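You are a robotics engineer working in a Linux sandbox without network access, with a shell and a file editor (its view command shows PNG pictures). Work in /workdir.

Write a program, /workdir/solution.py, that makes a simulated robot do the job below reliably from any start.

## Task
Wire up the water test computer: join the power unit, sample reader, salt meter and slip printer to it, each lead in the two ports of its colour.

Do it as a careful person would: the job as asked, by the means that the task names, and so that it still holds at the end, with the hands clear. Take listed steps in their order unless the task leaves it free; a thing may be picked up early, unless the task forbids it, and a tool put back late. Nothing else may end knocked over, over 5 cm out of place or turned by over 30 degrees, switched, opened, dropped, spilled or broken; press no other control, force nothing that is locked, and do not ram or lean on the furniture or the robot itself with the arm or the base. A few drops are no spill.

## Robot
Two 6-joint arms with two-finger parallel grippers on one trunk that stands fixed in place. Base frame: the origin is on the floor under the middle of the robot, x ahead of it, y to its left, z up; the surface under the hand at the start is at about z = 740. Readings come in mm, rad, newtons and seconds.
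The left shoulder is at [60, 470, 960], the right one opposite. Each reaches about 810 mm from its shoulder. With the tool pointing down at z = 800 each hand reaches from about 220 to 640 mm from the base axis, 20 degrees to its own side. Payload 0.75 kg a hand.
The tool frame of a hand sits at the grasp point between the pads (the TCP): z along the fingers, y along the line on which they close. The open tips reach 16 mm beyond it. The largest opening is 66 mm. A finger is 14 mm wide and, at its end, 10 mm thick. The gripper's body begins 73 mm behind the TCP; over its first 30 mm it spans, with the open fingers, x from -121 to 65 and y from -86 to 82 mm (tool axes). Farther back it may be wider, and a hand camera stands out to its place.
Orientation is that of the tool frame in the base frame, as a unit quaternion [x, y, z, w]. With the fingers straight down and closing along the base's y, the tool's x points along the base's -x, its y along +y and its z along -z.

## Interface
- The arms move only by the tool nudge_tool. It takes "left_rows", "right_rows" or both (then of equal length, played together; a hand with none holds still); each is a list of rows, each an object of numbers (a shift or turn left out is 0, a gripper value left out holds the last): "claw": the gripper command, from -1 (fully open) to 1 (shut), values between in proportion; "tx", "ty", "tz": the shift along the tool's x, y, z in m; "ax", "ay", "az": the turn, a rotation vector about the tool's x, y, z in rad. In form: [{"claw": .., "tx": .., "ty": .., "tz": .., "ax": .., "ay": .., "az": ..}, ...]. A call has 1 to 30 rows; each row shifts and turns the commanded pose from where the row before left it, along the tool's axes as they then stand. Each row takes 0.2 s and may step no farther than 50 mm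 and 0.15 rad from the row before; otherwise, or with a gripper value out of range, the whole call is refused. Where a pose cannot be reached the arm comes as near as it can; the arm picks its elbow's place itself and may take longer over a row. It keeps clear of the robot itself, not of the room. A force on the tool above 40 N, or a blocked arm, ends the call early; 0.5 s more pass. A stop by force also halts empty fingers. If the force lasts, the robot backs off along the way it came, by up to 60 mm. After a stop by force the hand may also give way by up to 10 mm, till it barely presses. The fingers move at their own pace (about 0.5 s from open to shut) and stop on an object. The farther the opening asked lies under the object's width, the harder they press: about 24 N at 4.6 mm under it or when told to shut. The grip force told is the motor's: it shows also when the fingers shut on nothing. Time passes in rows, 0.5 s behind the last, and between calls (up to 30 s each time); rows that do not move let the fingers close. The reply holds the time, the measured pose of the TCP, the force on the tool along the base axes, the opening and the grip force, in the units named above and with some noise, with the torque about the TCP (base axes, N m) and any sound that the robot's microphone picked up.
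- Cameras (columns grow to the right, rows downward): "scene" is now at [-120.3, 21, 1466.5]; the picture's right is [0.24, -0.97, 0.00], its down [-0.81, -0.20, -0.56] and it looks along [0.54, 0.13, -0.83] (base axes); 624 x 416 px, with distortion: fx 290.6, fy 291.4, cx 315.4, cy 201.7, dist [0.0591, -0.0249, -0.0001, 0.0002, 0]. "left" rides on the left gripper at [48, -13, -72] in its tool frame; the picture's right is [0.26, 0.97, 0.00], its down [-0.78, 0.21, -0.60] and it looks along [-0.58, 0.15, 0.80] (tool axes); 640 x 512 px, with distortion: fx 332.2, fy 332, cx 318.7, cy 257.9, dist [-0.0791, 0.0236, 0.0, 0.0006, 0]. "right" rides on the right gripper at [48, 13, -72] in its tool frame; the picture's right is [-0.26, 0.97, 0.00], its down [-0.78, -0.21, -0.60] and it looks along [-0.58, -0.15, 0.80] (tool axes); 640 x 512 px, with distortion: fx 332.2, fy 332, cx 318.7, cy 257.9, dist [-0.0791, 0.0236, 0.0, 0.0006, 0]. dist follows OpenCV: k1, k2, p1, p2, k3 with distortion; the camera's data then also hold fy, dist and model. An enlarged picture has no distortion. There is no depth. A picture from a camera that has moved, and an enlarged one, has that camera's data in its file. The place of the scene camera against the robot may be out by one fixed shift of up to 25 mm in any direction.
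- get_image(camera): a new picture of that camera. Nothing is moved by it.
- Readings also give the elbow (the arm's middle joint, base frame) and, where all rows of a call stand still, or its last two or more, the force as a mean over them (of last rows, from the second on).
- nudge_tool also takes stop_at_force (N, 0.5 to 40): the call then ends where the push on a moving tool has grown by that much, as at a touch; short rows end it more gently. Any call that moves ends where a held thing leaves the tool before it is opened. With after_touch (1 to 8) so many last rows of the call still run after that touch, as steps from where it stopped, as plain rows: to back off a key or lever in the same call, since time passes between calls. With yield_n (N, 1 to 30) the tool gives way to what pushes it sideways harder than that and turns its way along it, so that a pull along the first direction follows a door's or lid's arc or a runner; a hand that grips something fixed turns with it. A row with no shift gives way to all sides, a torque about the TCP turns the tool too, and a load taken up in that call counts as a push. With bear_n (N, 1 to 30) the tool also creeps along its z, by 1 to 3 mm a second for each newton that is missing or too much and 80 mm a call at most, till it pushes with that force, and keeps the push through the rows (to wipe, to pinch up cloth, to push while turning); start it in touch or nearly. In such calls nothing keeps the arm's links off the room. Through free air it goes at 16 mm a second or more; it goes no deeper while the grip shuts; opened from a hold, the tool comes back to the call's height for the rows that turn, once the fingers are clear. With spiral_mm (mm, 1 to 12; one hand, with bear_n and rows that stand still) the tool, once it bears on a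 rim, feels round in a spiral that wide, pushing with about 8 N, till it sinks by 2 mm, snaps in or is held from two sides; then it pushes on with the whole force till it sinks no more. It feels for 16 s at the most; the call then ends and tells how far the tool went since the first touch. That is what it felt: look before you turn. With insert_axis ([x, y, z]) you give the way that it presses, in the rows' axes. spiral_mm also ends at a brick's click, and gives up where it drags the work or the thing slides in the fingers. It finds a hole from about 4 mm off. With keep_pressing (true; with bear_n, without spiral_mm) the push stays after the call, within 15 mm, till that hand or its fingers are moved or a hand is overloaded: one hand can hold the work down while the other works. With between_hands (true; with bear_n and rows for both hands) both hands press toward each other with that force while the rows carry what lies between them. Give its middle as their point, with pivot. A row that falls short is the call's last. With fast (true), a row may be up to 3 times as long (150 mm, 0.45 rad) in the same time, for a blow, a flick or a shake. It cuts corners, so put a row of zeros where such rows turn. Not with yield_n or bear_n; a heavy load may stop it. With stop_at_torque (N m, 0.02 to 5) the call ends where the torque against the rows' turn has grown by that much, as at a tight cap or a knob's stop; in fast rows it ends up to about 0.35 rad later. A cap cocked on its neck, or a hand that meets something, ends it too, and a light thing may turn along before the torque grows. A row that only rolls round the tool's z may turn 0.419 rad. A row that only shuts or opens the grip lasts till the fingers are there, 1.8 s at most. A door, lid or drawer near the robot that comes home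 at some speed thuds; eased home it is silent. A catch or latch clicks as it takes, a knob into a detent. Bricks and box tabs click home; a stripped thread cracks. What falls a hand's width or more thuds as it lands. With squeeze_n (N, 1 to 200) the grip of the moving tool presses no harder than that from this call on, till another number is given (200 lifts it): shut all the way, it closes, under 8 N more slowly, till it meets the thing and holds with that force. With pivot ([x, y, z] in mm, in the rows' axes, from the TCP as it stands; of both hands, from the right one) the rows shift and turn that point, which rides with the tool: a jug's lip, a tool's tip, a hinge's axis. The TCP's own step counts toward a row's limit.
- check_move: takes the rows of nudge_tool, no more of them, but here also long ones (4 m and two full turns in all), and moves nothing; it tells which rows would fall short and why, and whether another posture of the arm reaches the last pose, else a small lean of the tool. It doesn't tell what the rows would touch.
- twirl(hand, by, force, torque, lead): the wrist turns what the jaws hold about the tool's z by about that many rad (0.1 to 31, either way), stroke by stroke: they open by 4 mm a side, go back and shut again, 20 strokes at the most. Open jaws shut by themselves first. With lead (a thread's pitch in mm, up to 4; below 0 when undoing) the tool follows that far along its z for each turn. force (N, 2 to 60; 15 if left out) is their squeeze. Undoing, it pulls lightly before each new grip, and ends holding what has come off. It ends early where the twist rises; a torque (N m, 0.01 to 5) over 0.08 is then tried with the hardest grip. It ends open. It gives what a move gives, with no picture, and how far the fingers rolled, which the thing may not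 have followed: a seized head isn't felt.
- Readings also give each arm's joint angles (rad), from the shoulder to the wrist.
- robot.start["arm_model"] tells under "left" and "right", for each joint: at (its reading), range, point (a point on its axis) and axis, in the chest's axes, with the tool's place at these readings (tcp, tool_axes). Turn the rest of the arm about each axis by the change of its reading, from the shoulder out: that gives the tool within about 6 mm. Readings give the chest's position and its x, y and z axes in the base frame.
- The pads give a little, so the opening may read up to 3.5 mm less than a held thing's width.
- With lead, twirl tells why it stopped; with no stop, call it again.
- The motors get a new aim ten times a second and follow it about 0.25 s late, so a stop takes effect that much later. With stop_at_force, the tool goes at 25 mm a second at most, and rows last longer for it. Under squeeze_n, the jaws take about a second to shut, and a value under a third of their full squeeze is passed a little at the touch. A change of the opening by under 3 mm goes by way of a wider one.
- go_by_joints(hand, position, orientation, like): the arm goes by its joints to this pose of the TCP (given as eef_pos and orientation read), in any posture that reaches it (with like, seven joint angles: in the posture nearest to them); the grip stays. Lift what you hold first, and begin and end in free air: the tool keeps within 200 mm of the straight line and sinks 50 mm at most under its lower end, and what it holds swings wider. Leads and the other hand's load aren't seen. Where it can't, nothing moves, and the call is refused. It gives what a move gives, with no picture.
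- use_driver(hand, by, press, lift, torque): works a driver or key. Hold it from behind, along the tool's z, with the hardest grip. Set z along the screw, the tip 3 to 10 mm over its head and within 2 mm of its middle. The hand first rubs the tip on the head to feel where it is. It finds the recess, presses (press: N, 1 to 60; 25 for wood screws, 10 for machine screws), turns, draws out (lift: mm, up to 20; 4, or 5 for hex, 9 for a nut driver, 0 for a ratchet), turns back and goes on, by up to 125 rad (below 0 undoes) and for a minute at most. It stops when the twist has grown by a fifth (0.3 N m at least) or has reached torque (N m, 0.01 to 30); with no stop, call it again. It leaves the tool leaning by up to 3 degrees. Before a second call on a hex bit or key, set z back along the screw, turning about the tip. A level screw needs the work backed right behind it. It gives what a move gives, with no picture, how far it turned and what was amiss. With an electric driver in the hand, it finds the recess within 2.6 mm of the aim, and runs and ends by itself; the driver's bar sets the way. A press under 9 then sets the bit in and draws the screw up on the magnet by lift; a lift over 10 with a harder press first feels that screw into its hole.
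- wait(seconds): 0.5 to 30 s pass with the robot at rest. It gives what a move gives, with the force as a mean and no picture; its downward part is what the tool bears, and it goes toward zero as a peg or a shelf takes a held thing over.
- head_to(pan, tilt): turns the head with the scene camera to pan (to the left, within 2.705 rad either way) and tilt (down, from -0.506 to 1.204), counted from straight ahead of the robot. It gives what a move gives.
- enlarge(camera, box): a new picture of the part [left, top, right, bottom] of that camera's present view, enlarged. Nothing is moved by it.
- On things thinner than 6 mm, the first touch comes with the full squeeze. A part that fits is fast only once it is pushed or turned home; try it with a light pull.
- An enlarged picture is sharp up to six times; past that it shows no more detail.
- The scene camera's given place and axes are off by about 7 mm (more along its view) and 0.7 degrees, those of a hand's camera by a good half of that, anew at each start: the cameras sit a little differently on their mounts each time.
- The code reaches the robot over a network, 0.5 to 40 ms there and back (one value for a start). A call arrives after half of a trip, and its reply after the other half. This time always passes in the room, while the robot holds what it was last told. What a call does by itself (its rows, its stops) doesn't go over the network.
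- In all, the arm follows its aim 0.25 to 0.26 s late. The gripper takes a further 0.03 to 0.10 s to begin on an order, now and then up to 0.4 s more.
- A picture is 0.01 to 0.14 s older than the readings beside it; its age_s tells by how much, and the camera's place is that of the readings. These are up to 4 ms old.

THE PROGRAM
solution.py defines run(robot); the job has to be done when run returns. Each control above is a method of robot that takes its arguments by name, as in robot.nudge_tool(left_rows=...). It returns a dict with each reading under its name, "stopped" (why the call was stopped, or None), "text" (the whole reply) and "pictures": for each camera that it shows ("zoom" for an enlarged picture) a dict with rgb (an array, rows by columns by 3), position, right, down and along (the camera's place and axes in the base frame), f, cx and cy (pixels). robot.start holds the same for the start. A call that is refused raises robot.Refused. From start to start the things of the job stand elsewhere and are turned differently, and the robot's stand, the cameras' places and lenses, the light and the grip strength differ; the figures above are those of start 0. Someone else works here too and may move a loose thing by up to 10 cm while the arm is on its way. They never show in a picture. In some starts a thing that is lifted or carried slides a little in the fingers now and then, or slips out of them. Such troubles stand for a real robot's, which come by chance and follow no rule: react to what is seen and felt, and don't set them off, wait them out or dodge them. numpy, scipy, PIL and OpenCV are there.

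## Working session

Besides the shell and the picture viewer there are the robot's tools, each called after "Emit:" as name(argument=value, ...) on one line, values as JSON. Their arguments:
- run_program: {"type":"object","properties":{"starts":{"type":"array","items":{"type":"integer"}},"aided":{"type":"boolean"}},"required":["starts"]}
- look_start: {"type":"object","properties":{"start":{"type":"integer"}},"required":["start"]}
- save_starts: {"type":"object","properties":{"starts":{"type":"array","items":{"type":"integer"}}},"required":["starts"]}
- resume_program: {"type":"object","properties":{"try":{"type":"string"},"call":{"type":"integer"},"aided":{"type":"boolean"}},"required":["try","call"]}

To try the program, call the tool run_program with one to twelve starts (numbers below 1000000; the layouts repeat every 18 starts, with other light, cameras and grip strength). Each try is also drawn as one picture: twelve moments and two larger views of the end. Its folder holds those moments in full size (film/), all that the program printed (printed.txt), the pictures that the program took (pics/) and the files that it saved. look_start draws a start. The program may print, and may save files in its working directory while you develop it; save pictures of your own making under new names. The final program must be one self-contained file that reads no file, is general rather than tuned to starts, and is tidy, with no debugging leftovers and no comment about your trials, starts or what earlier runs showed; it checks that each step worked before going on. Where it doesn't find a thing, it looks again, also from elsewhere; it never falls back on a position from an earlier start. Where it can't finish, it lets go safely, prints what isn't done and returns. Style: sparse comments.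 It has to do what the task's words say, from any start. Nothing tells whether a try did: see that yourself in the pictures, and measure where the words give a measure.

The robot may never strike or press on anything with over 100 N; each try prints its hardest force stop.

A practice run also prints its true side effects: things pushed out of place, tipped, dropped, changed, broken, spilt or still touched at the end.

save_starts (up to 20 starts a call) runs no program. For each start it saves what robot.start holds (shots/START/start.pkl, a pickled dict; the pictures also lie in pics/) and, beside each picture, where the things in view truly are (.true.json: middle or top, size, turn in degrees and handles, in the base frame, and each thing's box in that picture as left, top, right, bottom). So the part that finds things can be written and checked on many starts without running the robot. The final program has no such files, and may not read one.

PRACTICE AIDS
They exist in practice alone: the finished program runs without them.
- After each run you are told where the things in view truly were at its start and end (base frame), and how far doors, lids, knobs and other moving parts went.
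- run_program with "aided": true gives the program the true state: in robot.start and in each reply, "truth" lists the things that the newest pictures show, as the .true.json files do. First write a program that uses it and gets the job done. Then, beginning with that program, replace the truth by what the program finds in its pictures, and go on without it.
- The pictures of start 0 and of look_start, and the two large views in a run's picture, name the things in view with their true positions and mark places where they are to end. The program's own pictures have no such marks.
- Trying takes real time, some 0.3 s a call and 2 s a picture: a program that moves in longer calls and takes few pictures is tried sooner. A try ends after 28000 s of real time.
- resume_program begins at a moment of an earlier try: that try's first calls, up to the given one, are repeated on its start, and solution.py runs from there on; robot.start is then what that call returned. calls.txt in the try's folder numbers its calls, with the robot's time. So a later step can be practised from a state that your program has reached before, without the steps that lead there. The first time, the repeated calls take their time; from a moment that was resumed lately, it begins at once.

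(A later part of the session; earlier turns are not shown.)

```bash
cd /workdir; cat src/b_vision.py
```

```text
class View:
    """An enlarged (undistorted) picture, white-balanced, with the camera's pose."""

    def __init__(self, picture, camera=None):
        self.f = picture["f"]
        self.centre = np.array([picture["cx"], picture["cy"]])
        self.given = pose(picture["position"], Rotation.from_matrix(
            np.column_stack([picture["right"], picture["down"], picture["along"]])).as_matrix())
        self.camera = self.given if camera is None else camera
        rgb = cv2.GaussianBlur(picture["rgb"].astype(np.float32), (0, 0), 1.0)
        sample = rgb[::4, ::4].reshape(-1, 3) + 1
        sample = sample[sample.mean(1) > np.percentile(sample.mean(1), 30)]
        chroma = np.log(sample[:, ::2] / sample[:, 1:2])
        cast = np.median(chroma, 0)
        for width in (0.3, 0.15, 0.1):
            near = np.linalg.norm(chroma - cast, axis=1) < width
            cast = np.median(chroma[near], 0) if near.any() else cast
        self.rgb = rgb / np.exp([cast[0], 0, cast[1]]).astype(np.float32)
        self.grey = self.rgb.mean(2)
        bright = np.clip((rgb[..., :2].min(2) - 150) / 100, 0, 1) * ndimage.maximum_filter(rgb[..., :2].min(2) > 245, 5)
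        self.glare = cv2.morphologyEx(bright, cv2.MORPH_TOPHAT, np.ones((25, 25)))
        self.size = np.array(self.grey.shape[::-1])
        self.hidden = np.zeros(self.grey.shape, np.uint8)

    def project(self, points):
        c = apply(inv(self.camera), points)
        return c[..., :2] / np.maximum(c[..., 2:], 1) * self.f + self.centre

    def scale(self, points):
        """Pixels per mm at these points."""
        return self.f / np.maximum(apply(inv(self.camera), points)[..., 2], 1)

    def ray(self, pixels):
        flat = (np.asarray(pixels, float) - self.centre) / self.f
        return np.concatenate([flat, np.ones_like(flat[..., :1])], -1) @ self.camera[:3, :3].T

    def at_height(self, pixels, z):
        ray, eye = self.ray(pixels), self.camera[:3, 3]
        return eye + ray * (z - eye[2]) / np.minimum(ray[..., 2:], -1e-3)

    def shows(self, pixels):
        inside = np.all((pixels > 3) & (pixels < self.size - 4), -1)
        return inside & (sample_at(self.hidden, pixels) == 0)

    def hide_fingers(self, tool, width):
        for side in (-1, 1):
            c = finger(side, width)
            pixels = self.project(apply(tool, np.vstack([c[:4], c[:4] + 1.5 * (c[4:] - c[:4])])))
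            cv2.fillConvexPoly(self.hidden, cv2.convexHull(pixels.astype(np.int32)), 255)
        margin = int(1.0 * self.scale(tool[:3, 3])) | 1
        self.hidden = cv2.dilate(self.hidden, np.ones((margin, margin), np.uint8))

    def hide_plug(self, T, colour):
        self.hidden[silhouette(self, T, colour)] = 255

    def bluish(self):
        """Black plastic is slightly blue, which shadows are not."""
        r, _, b = np.moveaxis(cv2.GaussianBlur(self.rgb, (0, 0), 1.0), -1, 0)
        return np.clip(np.log((b + 4) / (r + 4)), -0.05, 0.15)

    def tint(self, colour):
        """An image that is high on that colour and falls off at its edge."""
        r, g, b = np.moveaxis(self.rgb, -1, 0)
        if colour == "black":
            return 250 * self.bluish() - 45 * np.log(self.grey + 4)
        if colour == "yellow":
            # Glare washes yellow out to white.
            plain = np.minimum(r, g) - b
            return np.maximum(plain, self.glare * cv2.dilate(plain, np.ones((25, 25))))
        return r - np.maximum(g, b) if colour == "red" else b - np.maximum(r, g) / 2 - r / 2

    def likeness(self, colour):
        """From 0 to 1, how much each pixel looks like a lead of that colour."""
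        if colour != "black":
            return np.clip((self.tint(colour) / (self.rgb.max(2) + 15) - 0.12) / 0.2, 0, 1)
        scale = np.clip(self.scale(self.at_height(self.size / 2, TABLE)), 0.9, 6.8)
        span = int(6 * scale) | 1
        closed = lambda small: ndimage.grey_erosion(ndimage.grey_closing(np.pad(small, span), span)[span:-span, span:-span], 3)
        shade = 1 - self.grey / (coarsely(closed, self.grey) + 1)
        bluish = self.bluish()
        bluish += np.minimum(coarsely(closed, -bluish), 0)
        # Blue things tinge the table round them.
        tinged = coarsely(lambda small: ndimage.gaussian_filter(small, scale), self.likeness("blue"))
        bluish = np.minimum(bluish, np.maximum(0.15 - 2 * tinged, 0.01))
        dull = np.clip((0.35 - np.ptp(self.rgb, axis=2) / (self.rgb.max(2) + 15)) / 0.1, 0, 1)
        return np.clip((np.maximum(shade, 0.22) + 4 * bluish - 0.46) / 0.16, 0, 1) * dull


def coarsely(work, image):
    """Does this work on the image at an eighth of its size."""
    small = cv2.resize(image, None, fx=0.125, fy=0.125, interpolation=cv2.INTER_AREA)
    return cv2.resize(work(small), image.shape[::-1], interpolation=cv2.INTER_LINEAR)


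def sample_at(image, pixels):
    pixels = np.asarray(pixels)
    return ndimage.map_coordinates(image, [pixels[..., 1], pixels[..., 0]], order=1, mode="nearest")


def finger(side, width):
    return (FINGER + [0, width / 2, 0]) * [1, side, 1]


def find_edges(image, pixels, normals, reach):
    """Offset along each normal to where the image falls most steeply, and by how much it falls."""
    steps = np.arange(-np.ceil(reach) - 2, np.ceil(reach) + 2.1, 0.5)
    profile = sample_at(image, pixels[:, None] + steps[None, :, None] * normals[:, None])
    fall, steps = profile[:, :-6] - profile[:, 6:], steps[3:-3]
    best = np.argmax((fall * np.exp(-0.5 * (steps / (1.2 * reach)) ** 2))[:, 1:-1], 1) + 1
    rows = np.arange(len(best))
    for _ in range(3):
        climb = (fall[rows, best + 1] > fall[rows, best]).astype(int) - (fall[rows, best - 1] > fall[rows, best])
        best = np.clip(best + climb, 1, len(steps) - 2)
    a, b, c = (fall[rows, best + k] for k in (-1, 0, 1))
    peak = (b >= a) & (b >= c)
    return steps[best] + np.clip(0.25 * (c - a) / np.maximum(2 * b - a - c, 1e-6), -0.5, 0.5), b * peak


class Fit:
    """A pose moved till a model's outlines lie on the picture's edges.

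    parts holds (view, image, outline); outline(view, pose) gives model points and their outward
    image normals. prior is the expected pose, spread its doubt in mm and degrees along its own axes.
    """

    def __init__(self, start, parts, spread, reaches=(3, 2, 1.2, 0.8, 0.5, 0.5), prior=None):
        prior = start if prior is None else prior
        pull = 1 / np.r_[spread[:3], np.radians(spread[3:])]
        self.pose, self.count, self.support, self.doubt = start, 0, 0.0, np.array(spread, float)
        for reach in reaches:
            slopes, gaps, weights = (np.concatenate(x) for x in zip(*(self.measure(*p, reach) for p in parts)))
            if len(gaps) < 8:
                self.count, self.support = 0, 0.0
                return
            off, step = to_vector(inv(prior) @ self.pose), np.zeros(6)
            for tolerance in reach * np.array([0.6, 0.4, 0.3, 0.2, 0.2]):
                w = weights / (1 + ((gaps - slopes @ step) / tolerance) ** 2) ** 2 / (0.1 + 0.3 * reach) ** 2
                system = slopes.T @ (slopes * w[:, None]) + np.diag(pull ** 2)
                step = np.linalg.solve(system, slopes.T @ (w * gaps) - pull ** 2 * off)
            self.pose = self.pose @ from_vector(step)
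        self.count = len(gaps)
        self.support = float(np.mean((weights > 0.25) * np.exp(-0.5 * ((gaps - slopes @ step) / 0.25) ** 2)))
        self.doubt = np.sqrt(np.diag(np.linalg.inv(system))) * np.repeat([1, np.degrees(1)], 3)

    def measure(self, view, image, outline, reach):
        points, normals = outline(view, self.pose)
        seen = view.shows(view.project(apply(self.pose, points)))
        points, normals = points[seen], normals[seen]
        if len(points) < 3:
            return np.zeros((0, 6)), np.zeros(0), np.zeros(0)
        pixels = view.project(apply(self.pose, points))
        scale = view.scale(apply(self.pose, points).mean(0))
        offsets, strengths = find_edges(image, pixels, normals, max(reach * scale, 1.5))
        moved = [view.project(apply(self.pose @ from_vector(1e-4 * e), points)) - pixels for e in np.eye(6)]
        slopes = np.column_stack([np.sum(m * normals, 1) for m in moved]) / 1e-4
        weights = np.clip(strengths / max(0.5 * np.percentile(strengths, 70), 6), 0, 1) ** 2
        weights *= view.shows(pixels + offsets[:, None] * normals)
        return slopes / scale, offsets / scale, weights


def along_edges(view, T, edges, inside, spacing=1.0):
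    """Points along straight model edges, with image normals that point away from the point inside."""
    points, normals = [], []
    for a, b in edges:
        count = max(1, int(round(np.linalg.norm(b - a) / spacing)))
        pa, pb, pc = view.project(apply(T, [a, b, inside]))
        normal = unit((pb - pa)[::-1] * [1, -1])
        points.append(a + (b - a) * (np.arange(count)[:, None] + 0.5) / count)
        normals.append(np.tile(normal * np.sign(normal @ (pa - pc)), (count, 1)))
    return np.vstack(points), np.vstack(normals)


def finger_outline(width):
    def outline(view, T):
        found = []
        for side in (-1, 1):
            c = finger(side, width)
            edges = [(c[0], c[2]), (c[1], c[1] + 0.6 * (c[5] - c[1])), (c[2], c[2] + 0.6 * (c[6] - c[2]))]
            if side * inv(T)[1] @ view.camera[:, 3] < width / 2 - 3:
                edges.append((c[0], c[1]))
            found.append(along_edges(view, T, edges, c[[0, 1, 2, 5, 6]].mean(0)))
        return tuple(np.vstack(x) for x in zip(*found))
    return outline


def plug_solids(view, T, colour):
    """Point clouds whose hulls are the body, the boot, the lead's first stretch and the pin."""
    eye = unit(apply(inv(T), view.camera[:3, 3]))
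    across = unit(np.cross(eye, [0.8, 0.6, 0]))
    ball = ring(12) @ np.array([across, np.cross(eye, across)]) * BODY_ROUND
    body = (corners(BODY - BODY_ROUND)[:, None] + ball).reshape(-1, 3)
    boot, lead = (np.vstack([np.column_stack([np.full(12, x), ring(12) * r]) for x, r in ends])
                  for ends in (BOOT, ((BOOT[1][0], 3.5), (-45, 4.0))))
    length, wide, high = PIN[colour]
    return body, boot, lead, corners((length / 2, wide, high)) + [BODY[0] + length / 2, 0, 0]


def silhouette(view, T, colour, parts=slice(None)):
    mask = np.zeros_like(view.hidden)
    for solid in plug_solids(view, T, colour)[parts]:
        outline = cv2.convexHull(view.project(apply(T, solid)).astype(np.int32))
        cv2.fillConvexPoly(mask, outline, 1)
        cv2.polylines(mask, [outline], True, 1, int(1.6 * view.scale(T[:3, 3])) + 1)
    return mask > 0


def hull(pixels):
    return cv2.convexHull(pixels.astype(np.float32), returnPoints=False).ravel()


def plug_outline(colour):
    def outline(view, T):
        solids = plug_solids(view, T, colour)
        pixels = [view.project(apply(T, s)) for s in solids]
        orders = [hull(p) for p in pixels]
        margin = 0.6 * view.scale(T[:3, 3])
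        from_front = apply(inv(T), view.camera[:3, 3])[0] > BODY[0]
        found = []
        for k in (0, 1):
            loop = solids[k][orders[k]]
            edges = [(a, b) for a, b in zip(loop, np.roll(loop, 1, 0)) if np.linalg.norm(a - b) > 0.5]
            points, normals = along_edges(view, T, edges, loop.mean(0))
            keep = np.ones(len(points), bool)
            for other in (1 - k, 2, 3)[:2 + from_front]:
                shape = pixels[other][orders[other]].astype(np.float32)
                keep &= [cv2.pointPolygonTest(shape, tuple(p), True) < -margin
                         for p in view.project(apply(T, points))]
            found.append((points[keep], normals[keep]))
        return tuple(np.vstack(x) for x in zip(*found))
    return outline


def oval_outline(wide, high, count):
    def outline(view, T):
        points = np.column_stack([np.zeros(count), ring(count) * [wide, high]])
        pixels = view.project(apply(T, points))
        normals = unit((np.roll(pixels, 1, 0) - np.roll(pixels, -1, 0))[:, ::-1] * [1, -1])
        return points, normals * np.sign(np.sum(normals * (pixels - pixels.mean(0)), 1))[:, None]
    return outline


def hole_outline(colour):
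    wide, high = HOLE[colour]
    if colour not in FLAT_PINS:
        return oval_outline(wide, high, 24)
    edges = [(np.array([0, -wide + 0.7, s * high]), np.array([0, wide - 0.7, s * high])) for s in (-1, 1)]
    edges += [(np.array([0, s * wide, -high + 0.7]), np.array([0, s * wide, high - 0.7])) for s in (-1, 1)]
    return lambda view, T: along_edges(view, T, edges, np.zeros(3), 0.5)


def slide(T, parts, offsets):
    """Of the pose shifted by each of these offsets, the one whose outlines meet the most edge."""
    score = np.zeros(len(offsets))
    for view, image, outline in parts:
        points, normals = outline(view, T)
        blur = max(0.4 * view.scale(T[:3, 3]), 1)
        soft = cv2.GaussianBlur(image, (0, 0), blur)
        slopes = [cv2.Sobel(soft, cv2.CV_32F, *d, scale=blur / 8) for d in ((1, 0), (0, 1))]
        pixels = view.project(apply(T, points)[None] + offsets[:, None])
        seen = view.shows(pixels)
        gx, gy = (sample_at(s, pixels) for s in slopes)
        fall = -(gx * normals[:, 0] + gy * normals[:, 1])
        score += np.sum(seen * np.maximum(fall, 0) ** 3 / (gx ** 2 + gy ** 2 + 1) / (np.abs(fall) + 4), 1)
    return pose(offsets[np.argmax(score)]) @ T


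def grid(*spans):
    """All offsets within (reach, step) along each axis."""
    axes = [np.arange(-int(reach / step), int(reach / step) + 1) * step for reach, step in spans]
    return np.stack(np.meshgrid(*axes), -1).reshape(-1, len(spans)).astype(float)


def fit_mount(shots):
    """The hand camera's true place in the tool frame, from (view, opening) pictures of the fingers."""
    parts = [(view, -view.grey, finger_outline(width)) for view, width in shots]
    start = slide(np.eye(4), parts, grid((14, 1.4), (14, 1.4), (14, 1.4)))
    fit = Fit(start, parts, (10, 10, 10, 0.5, 0.5, 0.5), (2, 1.5, 1, 0.6, 0.5, 0.5), np.eye(4))
    return inv(fit.pose) @ shots[0][0].camera, fit.support


def plug_template(view, T, colour, zoom):
    """Weights round the plug's middle: positive on body, boot and lead, negative just outside."""
    size = int(44 * view.scale(T[:3, 3]) * zoom)
    middle = view.project(T[:3, 3])
    masks = np.zeros((5, 2 * size + 1, 2 * size + 1), np.uint8)
    core = corners((7, 1.3, 1.3)) + [BOOT[1][0] - 7, 0, 0]
    for mask, solid in zip(masks, (*plug_solids(view, T, colour), core)):
        pixels = (view.project(apply(T, solid)) - middle) * zoom + size
        cv2.fillConvexPoly(mask, cv2.convexHull(np.round(pixels * 8).astype(np.int32)), 1, shift=3)
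    body, boot, lead, pin, core = masks > 0
    gap = cv2.distanceTransform((~(body | boot)).astype(np.uint8), cv2.DIST_L2, 3) * 44 / size
    rim = (gap > 1) & (gap < 6) & ~lead & ~(pin & (colour == "black"))
    parts = ((0.72, body), (0.16, boot & ~body), (0.12, core & ~body & ~boot), (-0.9, rim))
    return sum(weight * mask / max(mask.sum(), 1) for weight, mask in parts).astype(np.float32)


def search_plugs(view, colour, allowed, guess=None):
    """Lying plugs of this colour at allowed places, as (score, pose), the best first."""
    height = TABLE + BODY[2] if guess is None else guess[2, 3]
    scale = view.scale(view.at_height(view.size / 2, height) if guess is None else guess[:3, 3])
    zoom = min(1.0, 1.2 / scale)
    small, unknown = (cv2.resize(image.astype(np.float32), None, fx=zoom, fy=zoom, interpolation=cv2.INTER_AREA)
                      for image in (view.likeness(colour) * (view.hidden == 0), view.hidden > 0))
    mass = cv2.GaussianBlur(small, (0, 0), 5 * scale * zoom)
    blob = mass - 0.6 * cv2.GaussianBlur(small, (0, 0), 16 * scale * zoom)
    peaks = np.argwhere((blob == ndimage.maximum_filter(blob, 11)) & (mass > 0.55))
    peaks = peaks[np.argsort(-blob[tuple(peaks.T)])][:, ::-1]
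    places = view.at_height((peaks + 0.5) / zoom - 0.5, height)
    pad = int(150 * scale * zoom)
    padded = cv2.copyMakeBorder(small + 0.4 * unknown, pad, pad, pad, pad, cv2.BORDER_CONSTANT, value=0.4)

    def match(peak, place, yaw):
        template = plug_template(view, pose(place) @ turn(z=yaw), colour, zoom)
        play = 12
        low, high = peak + pad - len(template) // 2 - play, peak + pad + len(template) // 2 + play + 1
        scores = cv2.matchTemplate(padded[low[1]:high[1], low[0]:high[0]], template, cv2.TM_CCORR)
        _, score, _, at = cv2.minMaxLoc(scores)
        if guess is not None and abs(wrap(yaw - heading(guess))) > 90:
            score -= 0.08
        return score, pose(view.at_height((peak + at - play + 0.5) / zoom - 0.5, height)) @ turn(z=yaw)

    found = []
    for peak, place in [c for c in zip(peaks, places) if allowed(c[1]) and view.scale(c[1]) < 2.4 * scale][:8]:
        rough = max((match(peak, place, yaw) for yaw in range(0, 360, 15)), key=lambda m: m[0])[1]
        found.append(max((match(peak, place, heading(rough) + d) for d in range(-9, 10, 3)), key=lambda m: m[0]))
    return distinct([f for f in found if f[0] > 0.4], 17)


def distinct(found, gap):
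    kept = []
    for item in sorted(found, key=lambda f: -f[0]):
        if all(np.linalg.norm(item[1][:3, 3] - other[1][:3, 3]) > gap for other in kept):
            kept.append(item)
    return kept


def fit_plug(view, colour, guess, spread=(6, 6, 6, 4, 4, 10)):
    parts = [(view, view.tint(colour), plug_outline(colour))]
    return Fit(guess, parts, spread, (4, 3, 2, 1.2, 0.8, 0.5, 0.5))


def fit_held(view, colour, guess, search=False):
    """The plug between the pads, where it can only have slid and pitched."""
    parts = [(view, view.tint(colour), plug_outline(colour))]
    spread, reaches = (3, 0.7, 3, 1, 4, 1), (3, 2, 1.2, 0.8, 0.5, 0.5)
    best = Fit(guess, parts, spread, reaches)
    if search and best.support < 0.75:
        offsets = grid((12, 1), (0, 1), (9, 1)) @ guess[:3, :3].T
        fits = [Fit(slide(guess @ turn(y=pitch), parts, offsets), parts, spread, reaches[1:]) for pitch in range(-30, 31, 10)]
        best = max([best] + fits, key=lambda fit: fit.support * min(fit.count, 50) - 18 * abs(to_vector(inv(guess) @ fit.pose)[4]))
    return best


def lead_shadow(view, colour, plug):
    """For each point of AROUND a lying plug, whether this view leaves room for a lead there."""
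    whole, pin = (silhouette(view, plug, colour, parts) for parts in (slice(None), slice(3, None)))
    masks = [view.likeness(c) * ~(whole if c == colour else pin & (c == "black")) for c in COLOURS]
    image = np.pad(np.max([*masks, view.hidden > 0], 0), 1, constant_values=1)
    return sample_at(image, view.project(apply(plug, AROUND)) + 1)


def port_parts(view, colour):
    pale = -view.rgb.min(2)
    hole = pale if colour in ("black", "blue", "red") else -view.grey
    return [(view, pale, oval_outline(DISC, DISC, 90)), (view, hole, hole_outline(colour))]


def disc_likeness(view, colour):
    if colour != "black":
        return view.likeness(colour)
    dull = np.ptp(view.rgb, axis=2) < 0.3 * (view.rgb.max(2) + 15)
    return np.clip(2.2 - 3 * view.grey / np.percentile(view.grey, 85), 0, 1) * dull


def fit_port(view, colour, guess, reach, spread=(15, 15, 15, 5, 5, 6)):
    parts = port_parts(view, colour)
    sight = unit(guess[:3, 3] - view.camera[:3, 3])
    across = unit(np.cross(sight, [0, 0, 1]))
    offsets = grid((reach, 2.5), (reach, 1.0), (reach, 1.0)) @ [sight, across, np.cross(sight, across)]
    start = slide(guess, [(view, parts[0][1], oval_outline(DISC, DISC, 36))], offsets)
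    rough = Fit(start, parts[:1], spread, (1.5, 1, 0.7), guess)
    fit = Fit(rough.pose, parts, spread, (0.8, 0.6, 0.5, 0.5), guess)
    within = view.project(apply(fit.pose, np.column_stack([np.zeros(48), ring(48) * 11])))
    within = within[view.shows(within)]
    if fit.count < 30 or len(within) < 8 or np.mean(sample_at(disc_likeness(view, colour), within)) < 0.5:
        fit.support = 0.0
    return fit


def search_ports(view, colour):
    """Free ports of this colour on upright faces toward the robot, as (score, pose)."""
    height = TABLE + PORT_HEIGHT
    pale = view.rgb.min(2)
    inside = disc_likeness(view, colour)
    middle = view.at_height(view.size / 2, height)
    half = int(18 * view.scale(middle))

    def band(radius):
        mask = np.zeros((2 * half + 1, 2 * half + 1), np.float32)
        pixels = view.project(middle + np.column_stack([np.zeros(48), ring(48) * radius])) - view.project(middle)
        np.add.at(mask, tuple(np.clip(np.round(pixels + half).astype(int), 0, 2 * half).T[::-1]), 1 / 48)
        return mask

    response = cv2.filter2D(pale, -1, band(DISC + 0.7) - band(DISC - 3.5)) * cv2.filter2D(inside, -1, band(11))
    peaks = np.argwhere((response == ndimage.maximum_filter(response, half)) & (response > 5))
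    found = []
    for peak in sorted(peaks, key=lambda p: -response[tuple(p)])[:8]:
        guess = pose(view.at_height(peak[::-1], height))
        fit = Fit(guess, [(view, -pale, oval_outline(DISC - 0.4, DISC - 0.4, 48))], (25, 25, 25, 1, 1, 7), (3, 2, 1.5))
        points = np.column_stack([np.zeros(48), ring(48)])
        rim, within = (view.project(apply(fit.pose, points * r)) for r in (DISC + 0.6, DISC - 3.5))
        step = sample_at(pale, rim) - sample_at(pale, within)
        score = np.mean((step > max(0.35 * np.median(step), 12)) * sample_at(inside, within) * view.shows(rim))
        if score > 0.6:
            found.append((score + 0.2 * fit.support, pose(view.at_height(view.project(fit.pose[:3, 3]), height))))
    return found


def table_map(view, image):
    """The image as seen from straight above, on the points of MAP."""
    return cv2.remap((image * (view.hidden == 0)).astype(np.float32), view.project(MAP).astype(np.float32), None,
                     cv2.INTER_LINEAR)


def map_distance(mask):
    return ndimage.distance_transform_edt(~mask) * MAP_STEP


def search_crossings(view, pair, allowed):
    """Where these two leads cross, as (upper colour, place): round such a place their colours take turns."""
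    bright, dark = sorted(pair, key=lambda colour: colour == "black")
    masks = {colour: table_map(view, view.likeness(colour)) > 0.6 for colour in COLOURS[1:]}
    grey = table_map(view, view.grey)
    masks["black"] = (grey < 0.68 * ndimage.grey_closing(grey, 7)) & (map_distance(np.any([grey < 1, *masks.values()], 0)) > 3.5)
    cells = np.argwhere((map_distance(masks[bright]) < 3) & (map_distance(masks[dark]) < 16) & allowed(MAP))
    signs, votes = masks[bright] * 1.0 - masks[dark], np.zeros(MAP.shape[:2])
    for cell, radius in itertools.product(cells, (11, 15, 19, 24, 30, 36)):
        around = sample_at(signs, cell[::-1] + ring(150) * radius / MAP_STEP)
        around = around[np.abs(around) > 0.5] > 0
        votes[tuple(cell)] += np.sum(around != np.roll(around, 1)) == 4
    labels, count = ndimage.label(ndimage.binary_dilation(votes >= 3, iterations=5))
    tint, found = table_map(view, view.tint(bright)), []
    for spot in (votes * (labels == k) for k in range(1, count + 1)):
        if np.sum(spot >= 3) > 5:
            place = MAP[spot == spot.max()].mean(0)
            near = np.linalg.norm(MAP - place, axis=-1) < 20
            pieces = ndimage.label(near & (tint > 0.5 * np.median(tint[masks[bright] & near])), np.ones((3, 3)))[0]
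            found.append((dark if np.sum(np.bincount(pieces.ravel())[1:] > 8) > 1 else bright, place))
    return found


def fit_seated(view, colour, guess, reach):
    """A port with a plug in it: the fits of the port's rim and of the plug."""
    hidden = view.hidden.copy()
    rim = [(view, -view.rgb.min(2), oval_outline(DISC - 0.2, DISC - 0.2, 72))]
    sight = unit(guess[:3, 3] - view.camera[:3, 3])
    across = unit(np.cross(sight, [0, 0, 1]))
    place = slide(guess, rim, grid((reach, 0.7), (reach, 0.7)) @ [across, np.cross(sight, across)])
    view.hide_plug(place @ shift(-BODY[0]), colour)
    port = Fit(place, rim, (6, 6, 6, 1, 1, 3), (1.5, 1, 0.8))
    view.hidden = hidden
    parts = [(view, view.tint(colour), plug_outline(colour))]
    place = slide(port.pose @ shift(-BODY[0] - 5), parts, grid((7, 0.5), (2, 0.5)) @ port.pose[:3, :2].T)
    return port, Fit(place, parts, (5, 0.7, 0.2, 1, 0.5, 4), (1.5, 1, 0.8))
```

```bash
cd /workdir; cat src/d_bench.py; cat src/f_job.py
```

```text
LEAD, SIDE_ROOM = 440.0, 55.0
# How far before the devices a plug still lies safely on the table.
DEEPEST = 225.0


class Port:
    def __init__(self, colour, place):
        self.colour, self.place = colour, place
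        self.on_computer = self.filled = False
        self.failures = self.relays = self.waits = 0
        self.plug = self.insertion = None

    def __str__(self):
        return f"the {self.colour} port of the {'computer' if self.on_computer else DEVICES[self.colour]}"


class Bench:
    """What the cameras show of ports and leads, in the scene camera's frame."""

    def __init__(self, robot, arms):
        self.robot, self.arms = robot, arms
        self.ports, self.views, self.loose = [], [], {}
        # What the hand cameras saw from close by: (colour, pose, whether a plug lay there).
        self.sightings = []

    def ports_of(self, colour):
        return sorted((p for p in self.ports if p.colour == colour), key=lambda p: p.place[1, 3])

    def depth(self, points):
        """How far behind the devices' faces these points lie."""
        xs, ys = np.transpose([p.place[:2, 3] for p in self.ports])
        return points[..., 0] - xs[np.argmin(np.abs(points[..., 1:2] - ys), -1)]

    def on_table(self, points):
        ys, depth = [p.place[1, 3] for p in self.ports], self.depth(points)
        return (depth < -18) & (depth > -360) & (points[..., 1] > min(ys) - 170) & (points[..., 1] < max(ys) + 200)

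    def intrusion(self, ports, points):
        """By how many mm a plug lying at these points is in the way of leads in these ports."""
        worst = np.full(points.shape[:-1], -SIDE_ROOM)
        for colour in {p.colour for p in ports}:
            ends = np.array([p.place[:2, 3] for p in ports if p.colour == colour])
            (x, y), half = ends.mean(0), np.ptp(ends[:, 1]) / 2
            aside = np.abs(points[..., 1] - y)
            # A lead that is in at both ends hangs as half an ellipse.
            bow = (2 * LEAD / np.pi - half) * np.sqrt(np.maximum(1 - (aside / (half + 45)) ** 2, 0)) * (half > 0)
            worst = np.maximum(worst, np.minimum(half + SIDE_ROOM - aside, 85 + np.maximum(bow, 80) - x + points[..., 0]))
        return worst

    def hemming(self, point):
        """By how many mm a plug lying there is within the reach of finished leads."""
        return self.intrusion([port for port in self.ports if all(p.filled for p in self.ports_of(port.colour))], point)

    def crowding(self, tools):
        """How close the hand comes to table, devices and seated plugs in these tool poses."""
        body = apply(tools, HAND)
        room = body[..., 2] - TABLE - 12
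        for port in self.ports:
            x, y = np.moveaxis(body[..., :2] - port.place[:2, 3], -1, 0)
            half, top = (50, COMPUTER_TOP) if port.on_computer else (80, DEVICE_TOP[port.colour])
            top = np.where(port.on_computer & (x > 95), 1020, np.minimum(top, 845 + x))
            room = np.where((np.abs(y) < half) & (x > -10), np.minimum(room, body[..., 2] - top), room)
            if port.filled:
                room = np.where((np.abs(y) < 32) & (x > -55), np.minimum(room, body[..., 2] - 785), room)
        fingers = apply(tools, np.vstack([finger(side, 30) for side in (-1, 1)]))
        return excess((15 - room.min(1)) / 5) + excess((self.depth(fingers).max(1) + 8) / 2.5)

    def scene_views(self, x, ys=(390, 30, -330), half=(84, 56)):
        for arm in self.arms:
            arm.park()
        middles = self.scene.project([[x, y, TABLE] for y in ys])
        boxes = np.clip(np.hstack([middles - half, middles + half]), 0, np.tile(self.scene.size, 2))
        return [View(self.robot.enlarge(camera="scene", box=[int(v) for v in box])["pictures"]["zoom"]) for box in boxes]

    def hand_views(self, stands):
        """Views from above the table's near side, from each (sideways offset, tilt) of each arm."""
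        views = []
        for arm in self.arms:
            for y, tilt in stands:
                arm.move(pose((285, y * arm.sign, 935)) @ hand_axes(0, tilt), pace=45, opening=66)
                views.append(arm.look(arm.tool[:3, 3], 500))
                views[-1].camera = inv(arm.frame) @ views[-1].camera
            arm.park()
        return views

    def find_ports(self):
        found, views = {}, []
        for attempt in range(4):
            if attempt < 3:
                self.robot.head_to(pan=0.03 + 0.05 * attempt, tilt=0.95 - 0.04 * attempt)
                self.scene = View(self.robot.get_image(camera="scene")["pictures"]["scene"])
                views += self.scene_views(520) if attempt == 0 else self.scene_views(540, range(-450, 600, 200), (60, 40))
            else:
                views += self.hand_views(((400, 0), (200, 0)))
            found = {c: distinct([f for view in views for f in search_ports(view, c) if f[0] > 0.85], 70) for c in COLOURS}
            if all(len(pair) >= 2 for pair in found.values()):
                break
        self.ports = [Port(c, place) for c, pair in found.items() if len(pair) >= 2 for _, place in pair[:2]]
        if not self.ports:
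            raise Trouble("no pair of ports was found")
        middle = np.median([p.place[1, 3] for p in self.ports])
        for colour in {p.colour for p in self.ports}:
            min(self.ports_of(colour), key=lambda p: abs(p.place[1, 3] - middle)).on_computer = True
        self.set_lanes()
        note("ports", [p.place for p in self.ports])

    def set_lanes(self):
        for arm in self.arms:
            arm.front = min(p.place[0, 3] for p in self.ports) + arm.frame[0, 3]

    def check_ports(self):
        """Follows ports that have moved, and notices plugs that have come out."""
        for colour in COLOURS:
            free = distinct([f for view in self.views for f in search_ports(view, colour)], 30)
            for port in self.ports_of(colour):
                score, place = max((f for f in free if distance(f[1], port.place) < 125), key=lambda f: f[0], default=(0, None))
                if port.filled and score > 0.96: note("filled port scores", str(port), score)
                if score > 1.1:
                    if port.filled: note("CAME OUT", str(port))
                    port.filled = False
                    if distance(place, port.place) > 6:
                        note("PORT MOVED", str(port), place)
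                        port.place = pose(place[:3, 3], port.place[:3, :3])

    def find_plugs(self, views, colour):
        seated = [p.place[:3, 3] for p in self.ports_of(colour) if p.filled]
        allowed = lambda p: self.on_table(p) and all(np.linalg.norm(p - end) < 560 for end in seated)
        astray = lambda plug: max(min(distance(plug, p.place) for p in self.ports_of(colour)) - 300, 0) / 1000
        found = distinct([(score - astray(plug), plug) for view in views for score, plug in search_plugs(view, colour, allowed)], 28)
        for seen_colour, seen, there in self.sightings:
            for k, (score, plug) in enumerate(found):
                if seen_colour == colour and distance(seen, plug) < 20:
                    found[k] = (max(score, 0.75), seen) if there else (score - 0.2, plug)
        return sorted(found, key=lambda f: -f[0])

    def survey(self):
        """Looks the bench over; where plugs are missing, the hands look too."""
        self.views = self.scene_views(np.median([p.place[0, 3] for p in self.ports]) - 105)
        self.check_ports()
        self.set_lanes()
        extra = []
        for colour in COLOURS:
            wanted = sum(not p.filled for p in self.ports_of(colour))
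            found = self.find_plugs(self.views, colour) if wanted else []
            if sum(score > 0.7 for score, _ in found) < wanted:
                extra = extra or self.hand_views(((400, -25), (140, -25)))
                found = self.find_plugs(self.views + extra, colour)
            if wanted: note("loose", colour, found[:3])
            self.loose[colour] = [plug for score, plug in found[:wanted] if score > 0.5]

    def strain(self, arm, tools):
        """How awkward these tool poses are; beyond AWKWARD they are not to be tried."""
        tools = np.reshape(tools, (-1, 4, 4))
        return arm.strain(arm.frame @ tools) + self.crowding(tools)

    def view_of(self, point):
        """A hand camera's view that has this point of the table clear of the fingers and of the plate."""
        stands = []
        for arm, yaw, tilt, away in itertools.product(self.arms, range(-60, 61, 20), range(-55, -14, 10), (220, 260, 300)):
            axes = hand_axes(yaw, tilt)
            tool = pose(point - apply(axes @ arm.mount, away * unit(np.array([0, -0.42, 1])))) @ axes
            x, _, z = (tool @ arm.mount)[:3, 3]
            nearest = x - (x - PLATE_FRONT) * (z - TABLE) / (z - PLATE_UNDERSIDE)
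            cost = 3 * self.strain(arm, tool)[0] + excess((nearest + 70 - point[0]) / 15) + (300 - away) / 40 + abs(yaw) / 60
            stands.append((cost, arm, arm.frame @ tool))
        stands.sort(key=lambda stand: stand[0])
        for cost, arm, tool in stands[:10]:
            if arm.can_follow([tool]):
                note("stand", point, cost, arm.side, tool, np.degrees(np.arcsin(np.hypot(*tool[:2, 2]))))
                arm.move(tool, pace=45, opening=66)
                view = arm.look(apply(arm.frame, point), 500)
                view.camera = inv(arm.frame) @ view.camera
                arm.park()
                return view
        raise Trouble("no hand camera reaches over the leads")

    def crossings(self, pair, plugs):
        """The upper colour at each crossing of two leads behind these plugs, the nearest to the plugs first."""
        middle = np.mean([plug[:3, 3] for plug in plugs], 0)
        for back in (170, 90):
            point = np.mean([apply(plug, [-back, 0, 0]) for plug in plugs], 0)
            found = search_crossings(self.view_of(point), pair, self.on_table)
            note("crossings", found)
            if found:
                break
        return [upper for upper, place in sorted(found, key=lambda f: np.linalg.norm(f[1] - middle))]

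    def clear_spots(self, plug, colour):
        """Poses at which this plug could be laid down, and how much is in the way of each."""
        seen = {c: np.max([table_map(view, view.likeness(c)) for view in self.views], 0) > 0.6 for c in COLOURS}
        x, y, _ = np.moveaxis(apply(inv(plug), MAP), -1, 0)
        own = seen.pop(colour) & ((np.abs(y) > 40 - 0.25 * x) | (x > 40))
        back = np.median([p.place[0, 3] for p in self.ports]) - MAP[..., 0]
        taken = np.any([own, *seen.values()], 0) & self.on_table(MAP) & (back < DEEPEST + 45)
        room = map_distance(taken)
        room_at = lambda points: sample_at(room, (points[..., 1::-1] - MAP[0, 0, 1::-1]) / MAP_STEP)
        places = MAP[::8, ::12][back[::8, ::12] < DEEPEST] * [1, 1, 0] + [0, 0, TABLE + BODY[2]]
        places = places[(self.depth(places) < -65) & self.on_table(places + [0, 120, 0]) & self.on_table(places - [0, 120, 0])]
        # Other leads that the plug, or its lead behind it, would be swept over.
        ways = np.stack([np.linspace(apply(plug, [-back, 0, 0]), places - [0.3 * back, 0, 0], 60) for back in (0, 50, 100)], 1)
        over = np.any((room_at(ways) < 4) & (np.linalg.norm(ways - ways[0], axis=-1) > 12), 0).sum(0)
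        spots = np.tile([turn(z=yaw) for yaw in range(-90, 91, 18)], (len(places), 1, 1, 1))
        spots[..., :3, 3] = places[:, None]
        over, spots = np.repeat(over, spots.shape[1]), spots.reshape(-1, 4, 4)
        along = apply(spots, np.array([[x, 0, 0] for x in (-16, -4, 8, 22)], float))
        return spots, excess((30 - room_at(along).min(1)) / 8) + 14 * over + (heading(spots) / 35) ** 2


AWKWARD = 10.0
PORT_TILTS = (14, 20, 26, 32, 38, 44)
RELAY_TILTS = (-15, 0, 14, 20, 26, 38)
# A plug that intrudes by more mm than this is moved out of the way.
IN_THE_WAY = 22.0


class Job:
    def __init__(self, robot):
        self.arms = [Arm(robot, side) for side in ("left", "right")]
        self.bench = Bench(robot, self.arms)
        self.order, self.doubtful = [], []
        self.untanglings = 0

    def cost(self, arm, tools):
        cost = self.bench.strain(arm, tools)
        return cost + 100 * (cost > AWKWARD)

    def direct_ways(self, plugs, port):
        """Each arm and grasp, with what it costs to take each of these plugs straight to the port."""
        for arm, tilt in itertools.product(self.arms, PORT_TILTS):
            grasp = grasp_frame(tilt)
            tools = [port.place @ shift(-gap) @ grasp for gap in (BODY[0], STAND_OFF + 25)]
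            at_port = self.cost(arm, tools).max() + excess((arm.stretch(arm.frame @ tools[0]) - 0.85) / 0.035)
            if at_port < 150:
                yield at_port + self.cost(arm, plugs @ grasp) + ((tilt - 17) / 16) ** 2, arm, grasp

    def intrusion(self, port, points):
        """By how many mm this port's plug, lying at these points, is in the way of the plugs that go in before it."""
        earlier = self.order[:self.order.index(port)]
        worst = self.bench.intrusion(earlier, points)
        for first in (p for p in earlier if p.colour == port.colour):
            # On the wrong side of its other end, a lead would loop over itself.
            x, y = np.moveaxis(points[..., :2] - first.place[:2, 3], -1, 0)
            worst = np.maximum(worst, SIDE_ROOM + x / 4 - y * np.sign(port.place[1, 3] - first.place[1, 3]))
        return worst

    def relay_ways(self, port, wish):
        """Each arm and grasp, with the best spot to lay the port's plug down at and the cost of that."""
        plug = port.plug
        spots, costs = self.bench.clear_spots(plug, port.colour)
        for end in (p.place if p.filled else p.plug for p in self.bench.ports_of(port.colour) if p is not port):
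            costs += 0 if end is None else excess((distance(spots, end) - LEAD + 100) / 20)
        intrusion = self.intrusion(port, spots[:, :3, 3])
        costs += distance(spots, plug) / 150 + np.minimum(excess(intrusion / 7), 6 + np.abs(intrusion) / 6)
        # A plug stays as it is laid only if it points away from its lead.
        ahead, aside, _ = apply(inv(plug), spots[:, :3, 3]).T
        bearing = heading(plug) + np.degrees(np.arctan2(aside, 130 + np.maximum(ahead, 0)))
        costs += excess((np.abs(wrap(bearing - heading(spots))) - 25) / 25)
        onward = np.min([np.full(len(spots), 300)] + [way[0] for way in self.direct_ways(spots, port)], 0)
        costs += onward if wish is None else wish(spots) + np.minimum(onward / 3, 3)
        best = np.argsort(costs)[:1500]
        spots, costs = spots[best], costs[best]
        for arm, tilt, flip in itertools.product(self.arms, RELAY_TILTS, (0, 180)):
            grasp = grasp_frame(tilt, flip)
            at_plug = self.cost(arm, plug @ grasp)[0]
            if at_plug < 100 + (0 if wish else 3 * AWKWARD):
                swing = np.abs(wrap(heading(spots) + flip) - wrap(heading(plug) + flip))
                total = costs + 2 * self.cost(arm, spots @ grasp) + 300 * (swing > 160)
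                yield at_plug + total.min() + ((tilt - 14) / 16) ** 2 + flip / 90 + 6 + 5 * port.relays, arm, grasp, spots[np.argmin(total)]

    def plan(self, port, wish=None):
        """How to take the port's plug to the port or, with a wish, to the spot on the table that costs least by it.

        Gives the port, the arm, its grasp, and the spot if the plug is to be laid down; None if no arm reaches.
        """
        plug = port.plug
        ways = [] if wish else [(cost[0], arm, grasp, None) for cost, arm, grasp in self.direct_ways(plug[None], port)
                                if cost[0] < 100 + 3 * AWKWARD]
        if min((way[0] for way in ways), default=np.inf) > 7 or port.failures > 2:
            ways += self.relay_ways(port, wish)
        luck = np.random.default_rng(port.failures)
        ways.sort(key=lambda way: way[0] + luck.uniform(0, 2 * port.failures))
        for cost, arm, grasp, spot in ways[:10]:
            goal = port.place @ shift(-BODY[0]) if spot is None else spot
            start, end = (arm.frame @ T @ grasp for T in (plug, goal))
            if arm.can_follow([raised(start, 60), start, raised(start, 60), raised(end, 30), end]):
                note("plan", str(port), plug, arm.side, "tilt", np.degrees(np.arcsin(grasp[0, 2])), "cost", cost, "spot", spot, "wish" if wish else "")
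                port.relays += spot is not None and not wish
                port.waits += bool(wish)
                return port, arm, grasp, spot
        return None

    def carry(self, port, arm, grasp, spot):
        try:
            if port.failures and spot is None:
                register(self.bench, arm, port.place[1, 3])
            Pick(self.bench, arm, port.colour, arm.frame @ port.plug, grasp).take(port.failures)
            if spot is None:
                Insertion(self.bench, arm, port, grasp).run()
            else:
                lay_down(arm, spot)
        except Trouble:
            port.failures += 1
            raise

    def arrange(self):
        """Gives each open port its plug and its turn.

        Each lead's nearer end comes first, from the inner devices outward. Then the leads are completed,
        from the outer devices inward, so that no loose plug has to be taken from under a finished lead.
        """
        bench, pairs = self.bench, []
        for colour in (c for c in COLOURS if bench.ports_of(c)):
            plugs = bench.loose[colour]
            near, far = sorted(bench.ports_of(colour), key=lambda p: (not p.filled, sum(distance(p.place, T) ** 2 for T in plugs)))
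            side = np.sign(far.place[1, 3] - near.place[1, 3])
            plugs = [None] * near.filled + sorted(plugs, key=lambda T: side * T[1, 3] - 0.3 * T[0, 3]) + [None] * 2
            near.plug, far.plug = plugs[:2]
            pairs.append((near, far))
        middle = np.mean([p.place[1, 3] for p in bench.ports if p.on_computer])
        pairs.sort(key=lambda pair: max(abs(p.place[1, 3] - middle) for p in pair))
        order = [near for near, _ in pairs] + [far for _, far in pairs[::-1]]
        self.order = sorted(order, key=lambda p: 0 if p.filled else p.failures // 3)

    def toward(self, port):
        """The next move toward plugging this port: first the plugs that are in its way are moved off."""
        own = [p for p in self.bench.ports_of(port.colour) if p.filled or p is port]
        later = [p for p in self.order[self.order.index(port) + 1:] if p.plug is not None and p.waits + p.failures < 4]
        for other in sorted(later, key=lambda p: p.colour != port.colour):
            in_way = lambda T: self.intrusion(other, T[:3, 3]) if other.colour == port.colour else self.bench.intrusion(own, T[:3, 3])
            if in_way(other.plug) > IN_THE_WAY:
                move = self.plan(other, lambda spots: 0)
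                if move and in_way(move[-1]) < in_way(other.plug) - IN_THE_WAY:
                    return move
                note("not moved", str(other), in_way(other.plug))
        return self.plan(port)

    def far_pair(self):
        """The inner ports of the two leads that end up wide apart: hooked together, these would not reach."""
        for left, right in itertools.permutations(filter(None, map(self.bench.ports_of, COLOURS)), 2):
            if left[0].place[1, 3] - right[1].place[1, 3] > 100:
                return left[0], right[1]
        return ()

    def untangle(self, left, right):
        """The move that takes the upper of two crossed leads off the lower, if they are crossed."""
        if left.plug is None or right.plug is None or self.untanglings > 8:
            return None
        self.untanglings += 1
        uppers = self.bench.crossings((left.colour, right.colour), (left.plug, right.plug))
        if left.plug[0, 3] > right.plug[0, 3]:
            overlap = (inv(left.plug) @ right.plug)[1, 3]
        else:
            overlap = -(inv(right.plug) @ left.plug)[1, 3]
        crossed = overlap + 20 * (len(uppers) % 2) > 0
        note("untangle", uppers, overlap)
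        if not crossed and len(set(uppers)) < 2:
            self.untanglings = np.inf
            return None
        upper, lower = (right, left) if uppers[:1] == [right.colour] else (left, right)
        side = 1 if (upper is left) == crossed else -1
        if crossed and len(set(uppers)) < 2 and side * (upper.place[1, 3] - lower.plug[1, 3]) > 40:
            return self.toward(upper)
        beyond = lambda spots: side * (inv(lower.plug) @ spots)[..., 1, 3]
        outer, = (p for p in self.bench.ports_of(upper.colour) if p is not upper)
        if crossed and outer.plug is not None and beyond(outer.plug) < 100 and outer.waits < 3:
            return self.plan(outer, lambda spots: excess((130 - beyond(spots)) / 4))
        return self.plan(upper, lambda spots: ((beyond(spots) - 55) / 7) ** 2)

    def next_move(self):
        self.bench.survey()
        self.arrange()
        port = next((p for p in self.order if p.plug is not None and p.failures < 10), None)
        if port is None:
            return None
        pair = self.far_pair()
        move = port in pair and self.untangle(*pair) or self.toward(port)
        if move is None:
            port.failures += 1
            raise Trouble(f"no arm reaches the {port.colour} plug")
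        return move

    def plug_in(self):
        idle = 0
        for _ in range(70):
            try:
                move = self.next_move()
                if move:
                    self.carry(*move)
            except Trouble as trouble:
                print(f"Trouble: {trouble}.")
                self.clear_hands()
                continue
            idle = 0 if move else idle + 1
            if idle > 2 or idle and all(p.filled for p in self.bench.ports):
                return

    def clear_hands(self):
        for arm in self.arms:
            recover(self.bench, arm)

    def inspect(self):
        """Goes over all plugs that are in, since a tug on a lead loosens a plug without a sound."""
        self.doubtful = []
        for arm in self.arms:
            for port in sorted(self.bench.ports, key=lambda p: arm.sign * p.place[1, 3]):
                try:
                    if port.filled and port.insertion.arm is arm and not port.insertion.inspect():
                        self.doubtful.append(port)
                except Trouble as trouble:
                    print(f"Trouble: {trouble}.")
                    self.doubtful.append(port)
                    recover(self.bench, arm)
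            recover(self.bench, arm)
        return not self.doubtful

    def work(self):
        bench = self.bench
        for arm in self.arms:
            arm.park()
        for arm in self.arms:
            arm.calibrate()
            arm.park()
        bench.find_ports()
        for arm in self.arms:
            register(bench, arm, 190 * arm.sign)
            arm.park()
        for _ in range(3):
            self.plug_in()
            if self.inspect():
                return

    def report(self):
        missing = [str(p) for p in self.bench.ports if not p.filled or p in self.doubtful]
        missing += [f"the {c} ports (not found)" for c in COLOURS if not self.bench.ports_of(c)]
        print("Not done: no plug is surely home in " + ", ".join(missing) + "." if missing else "All four leads are plugged in.")


def run(robot):
    job = Job(robot)
    try:
        job.work()
    except Trouble as trouble:
        print(f"Trouble: {trouble}.")
    job.clear_hands()
    job.report()
```

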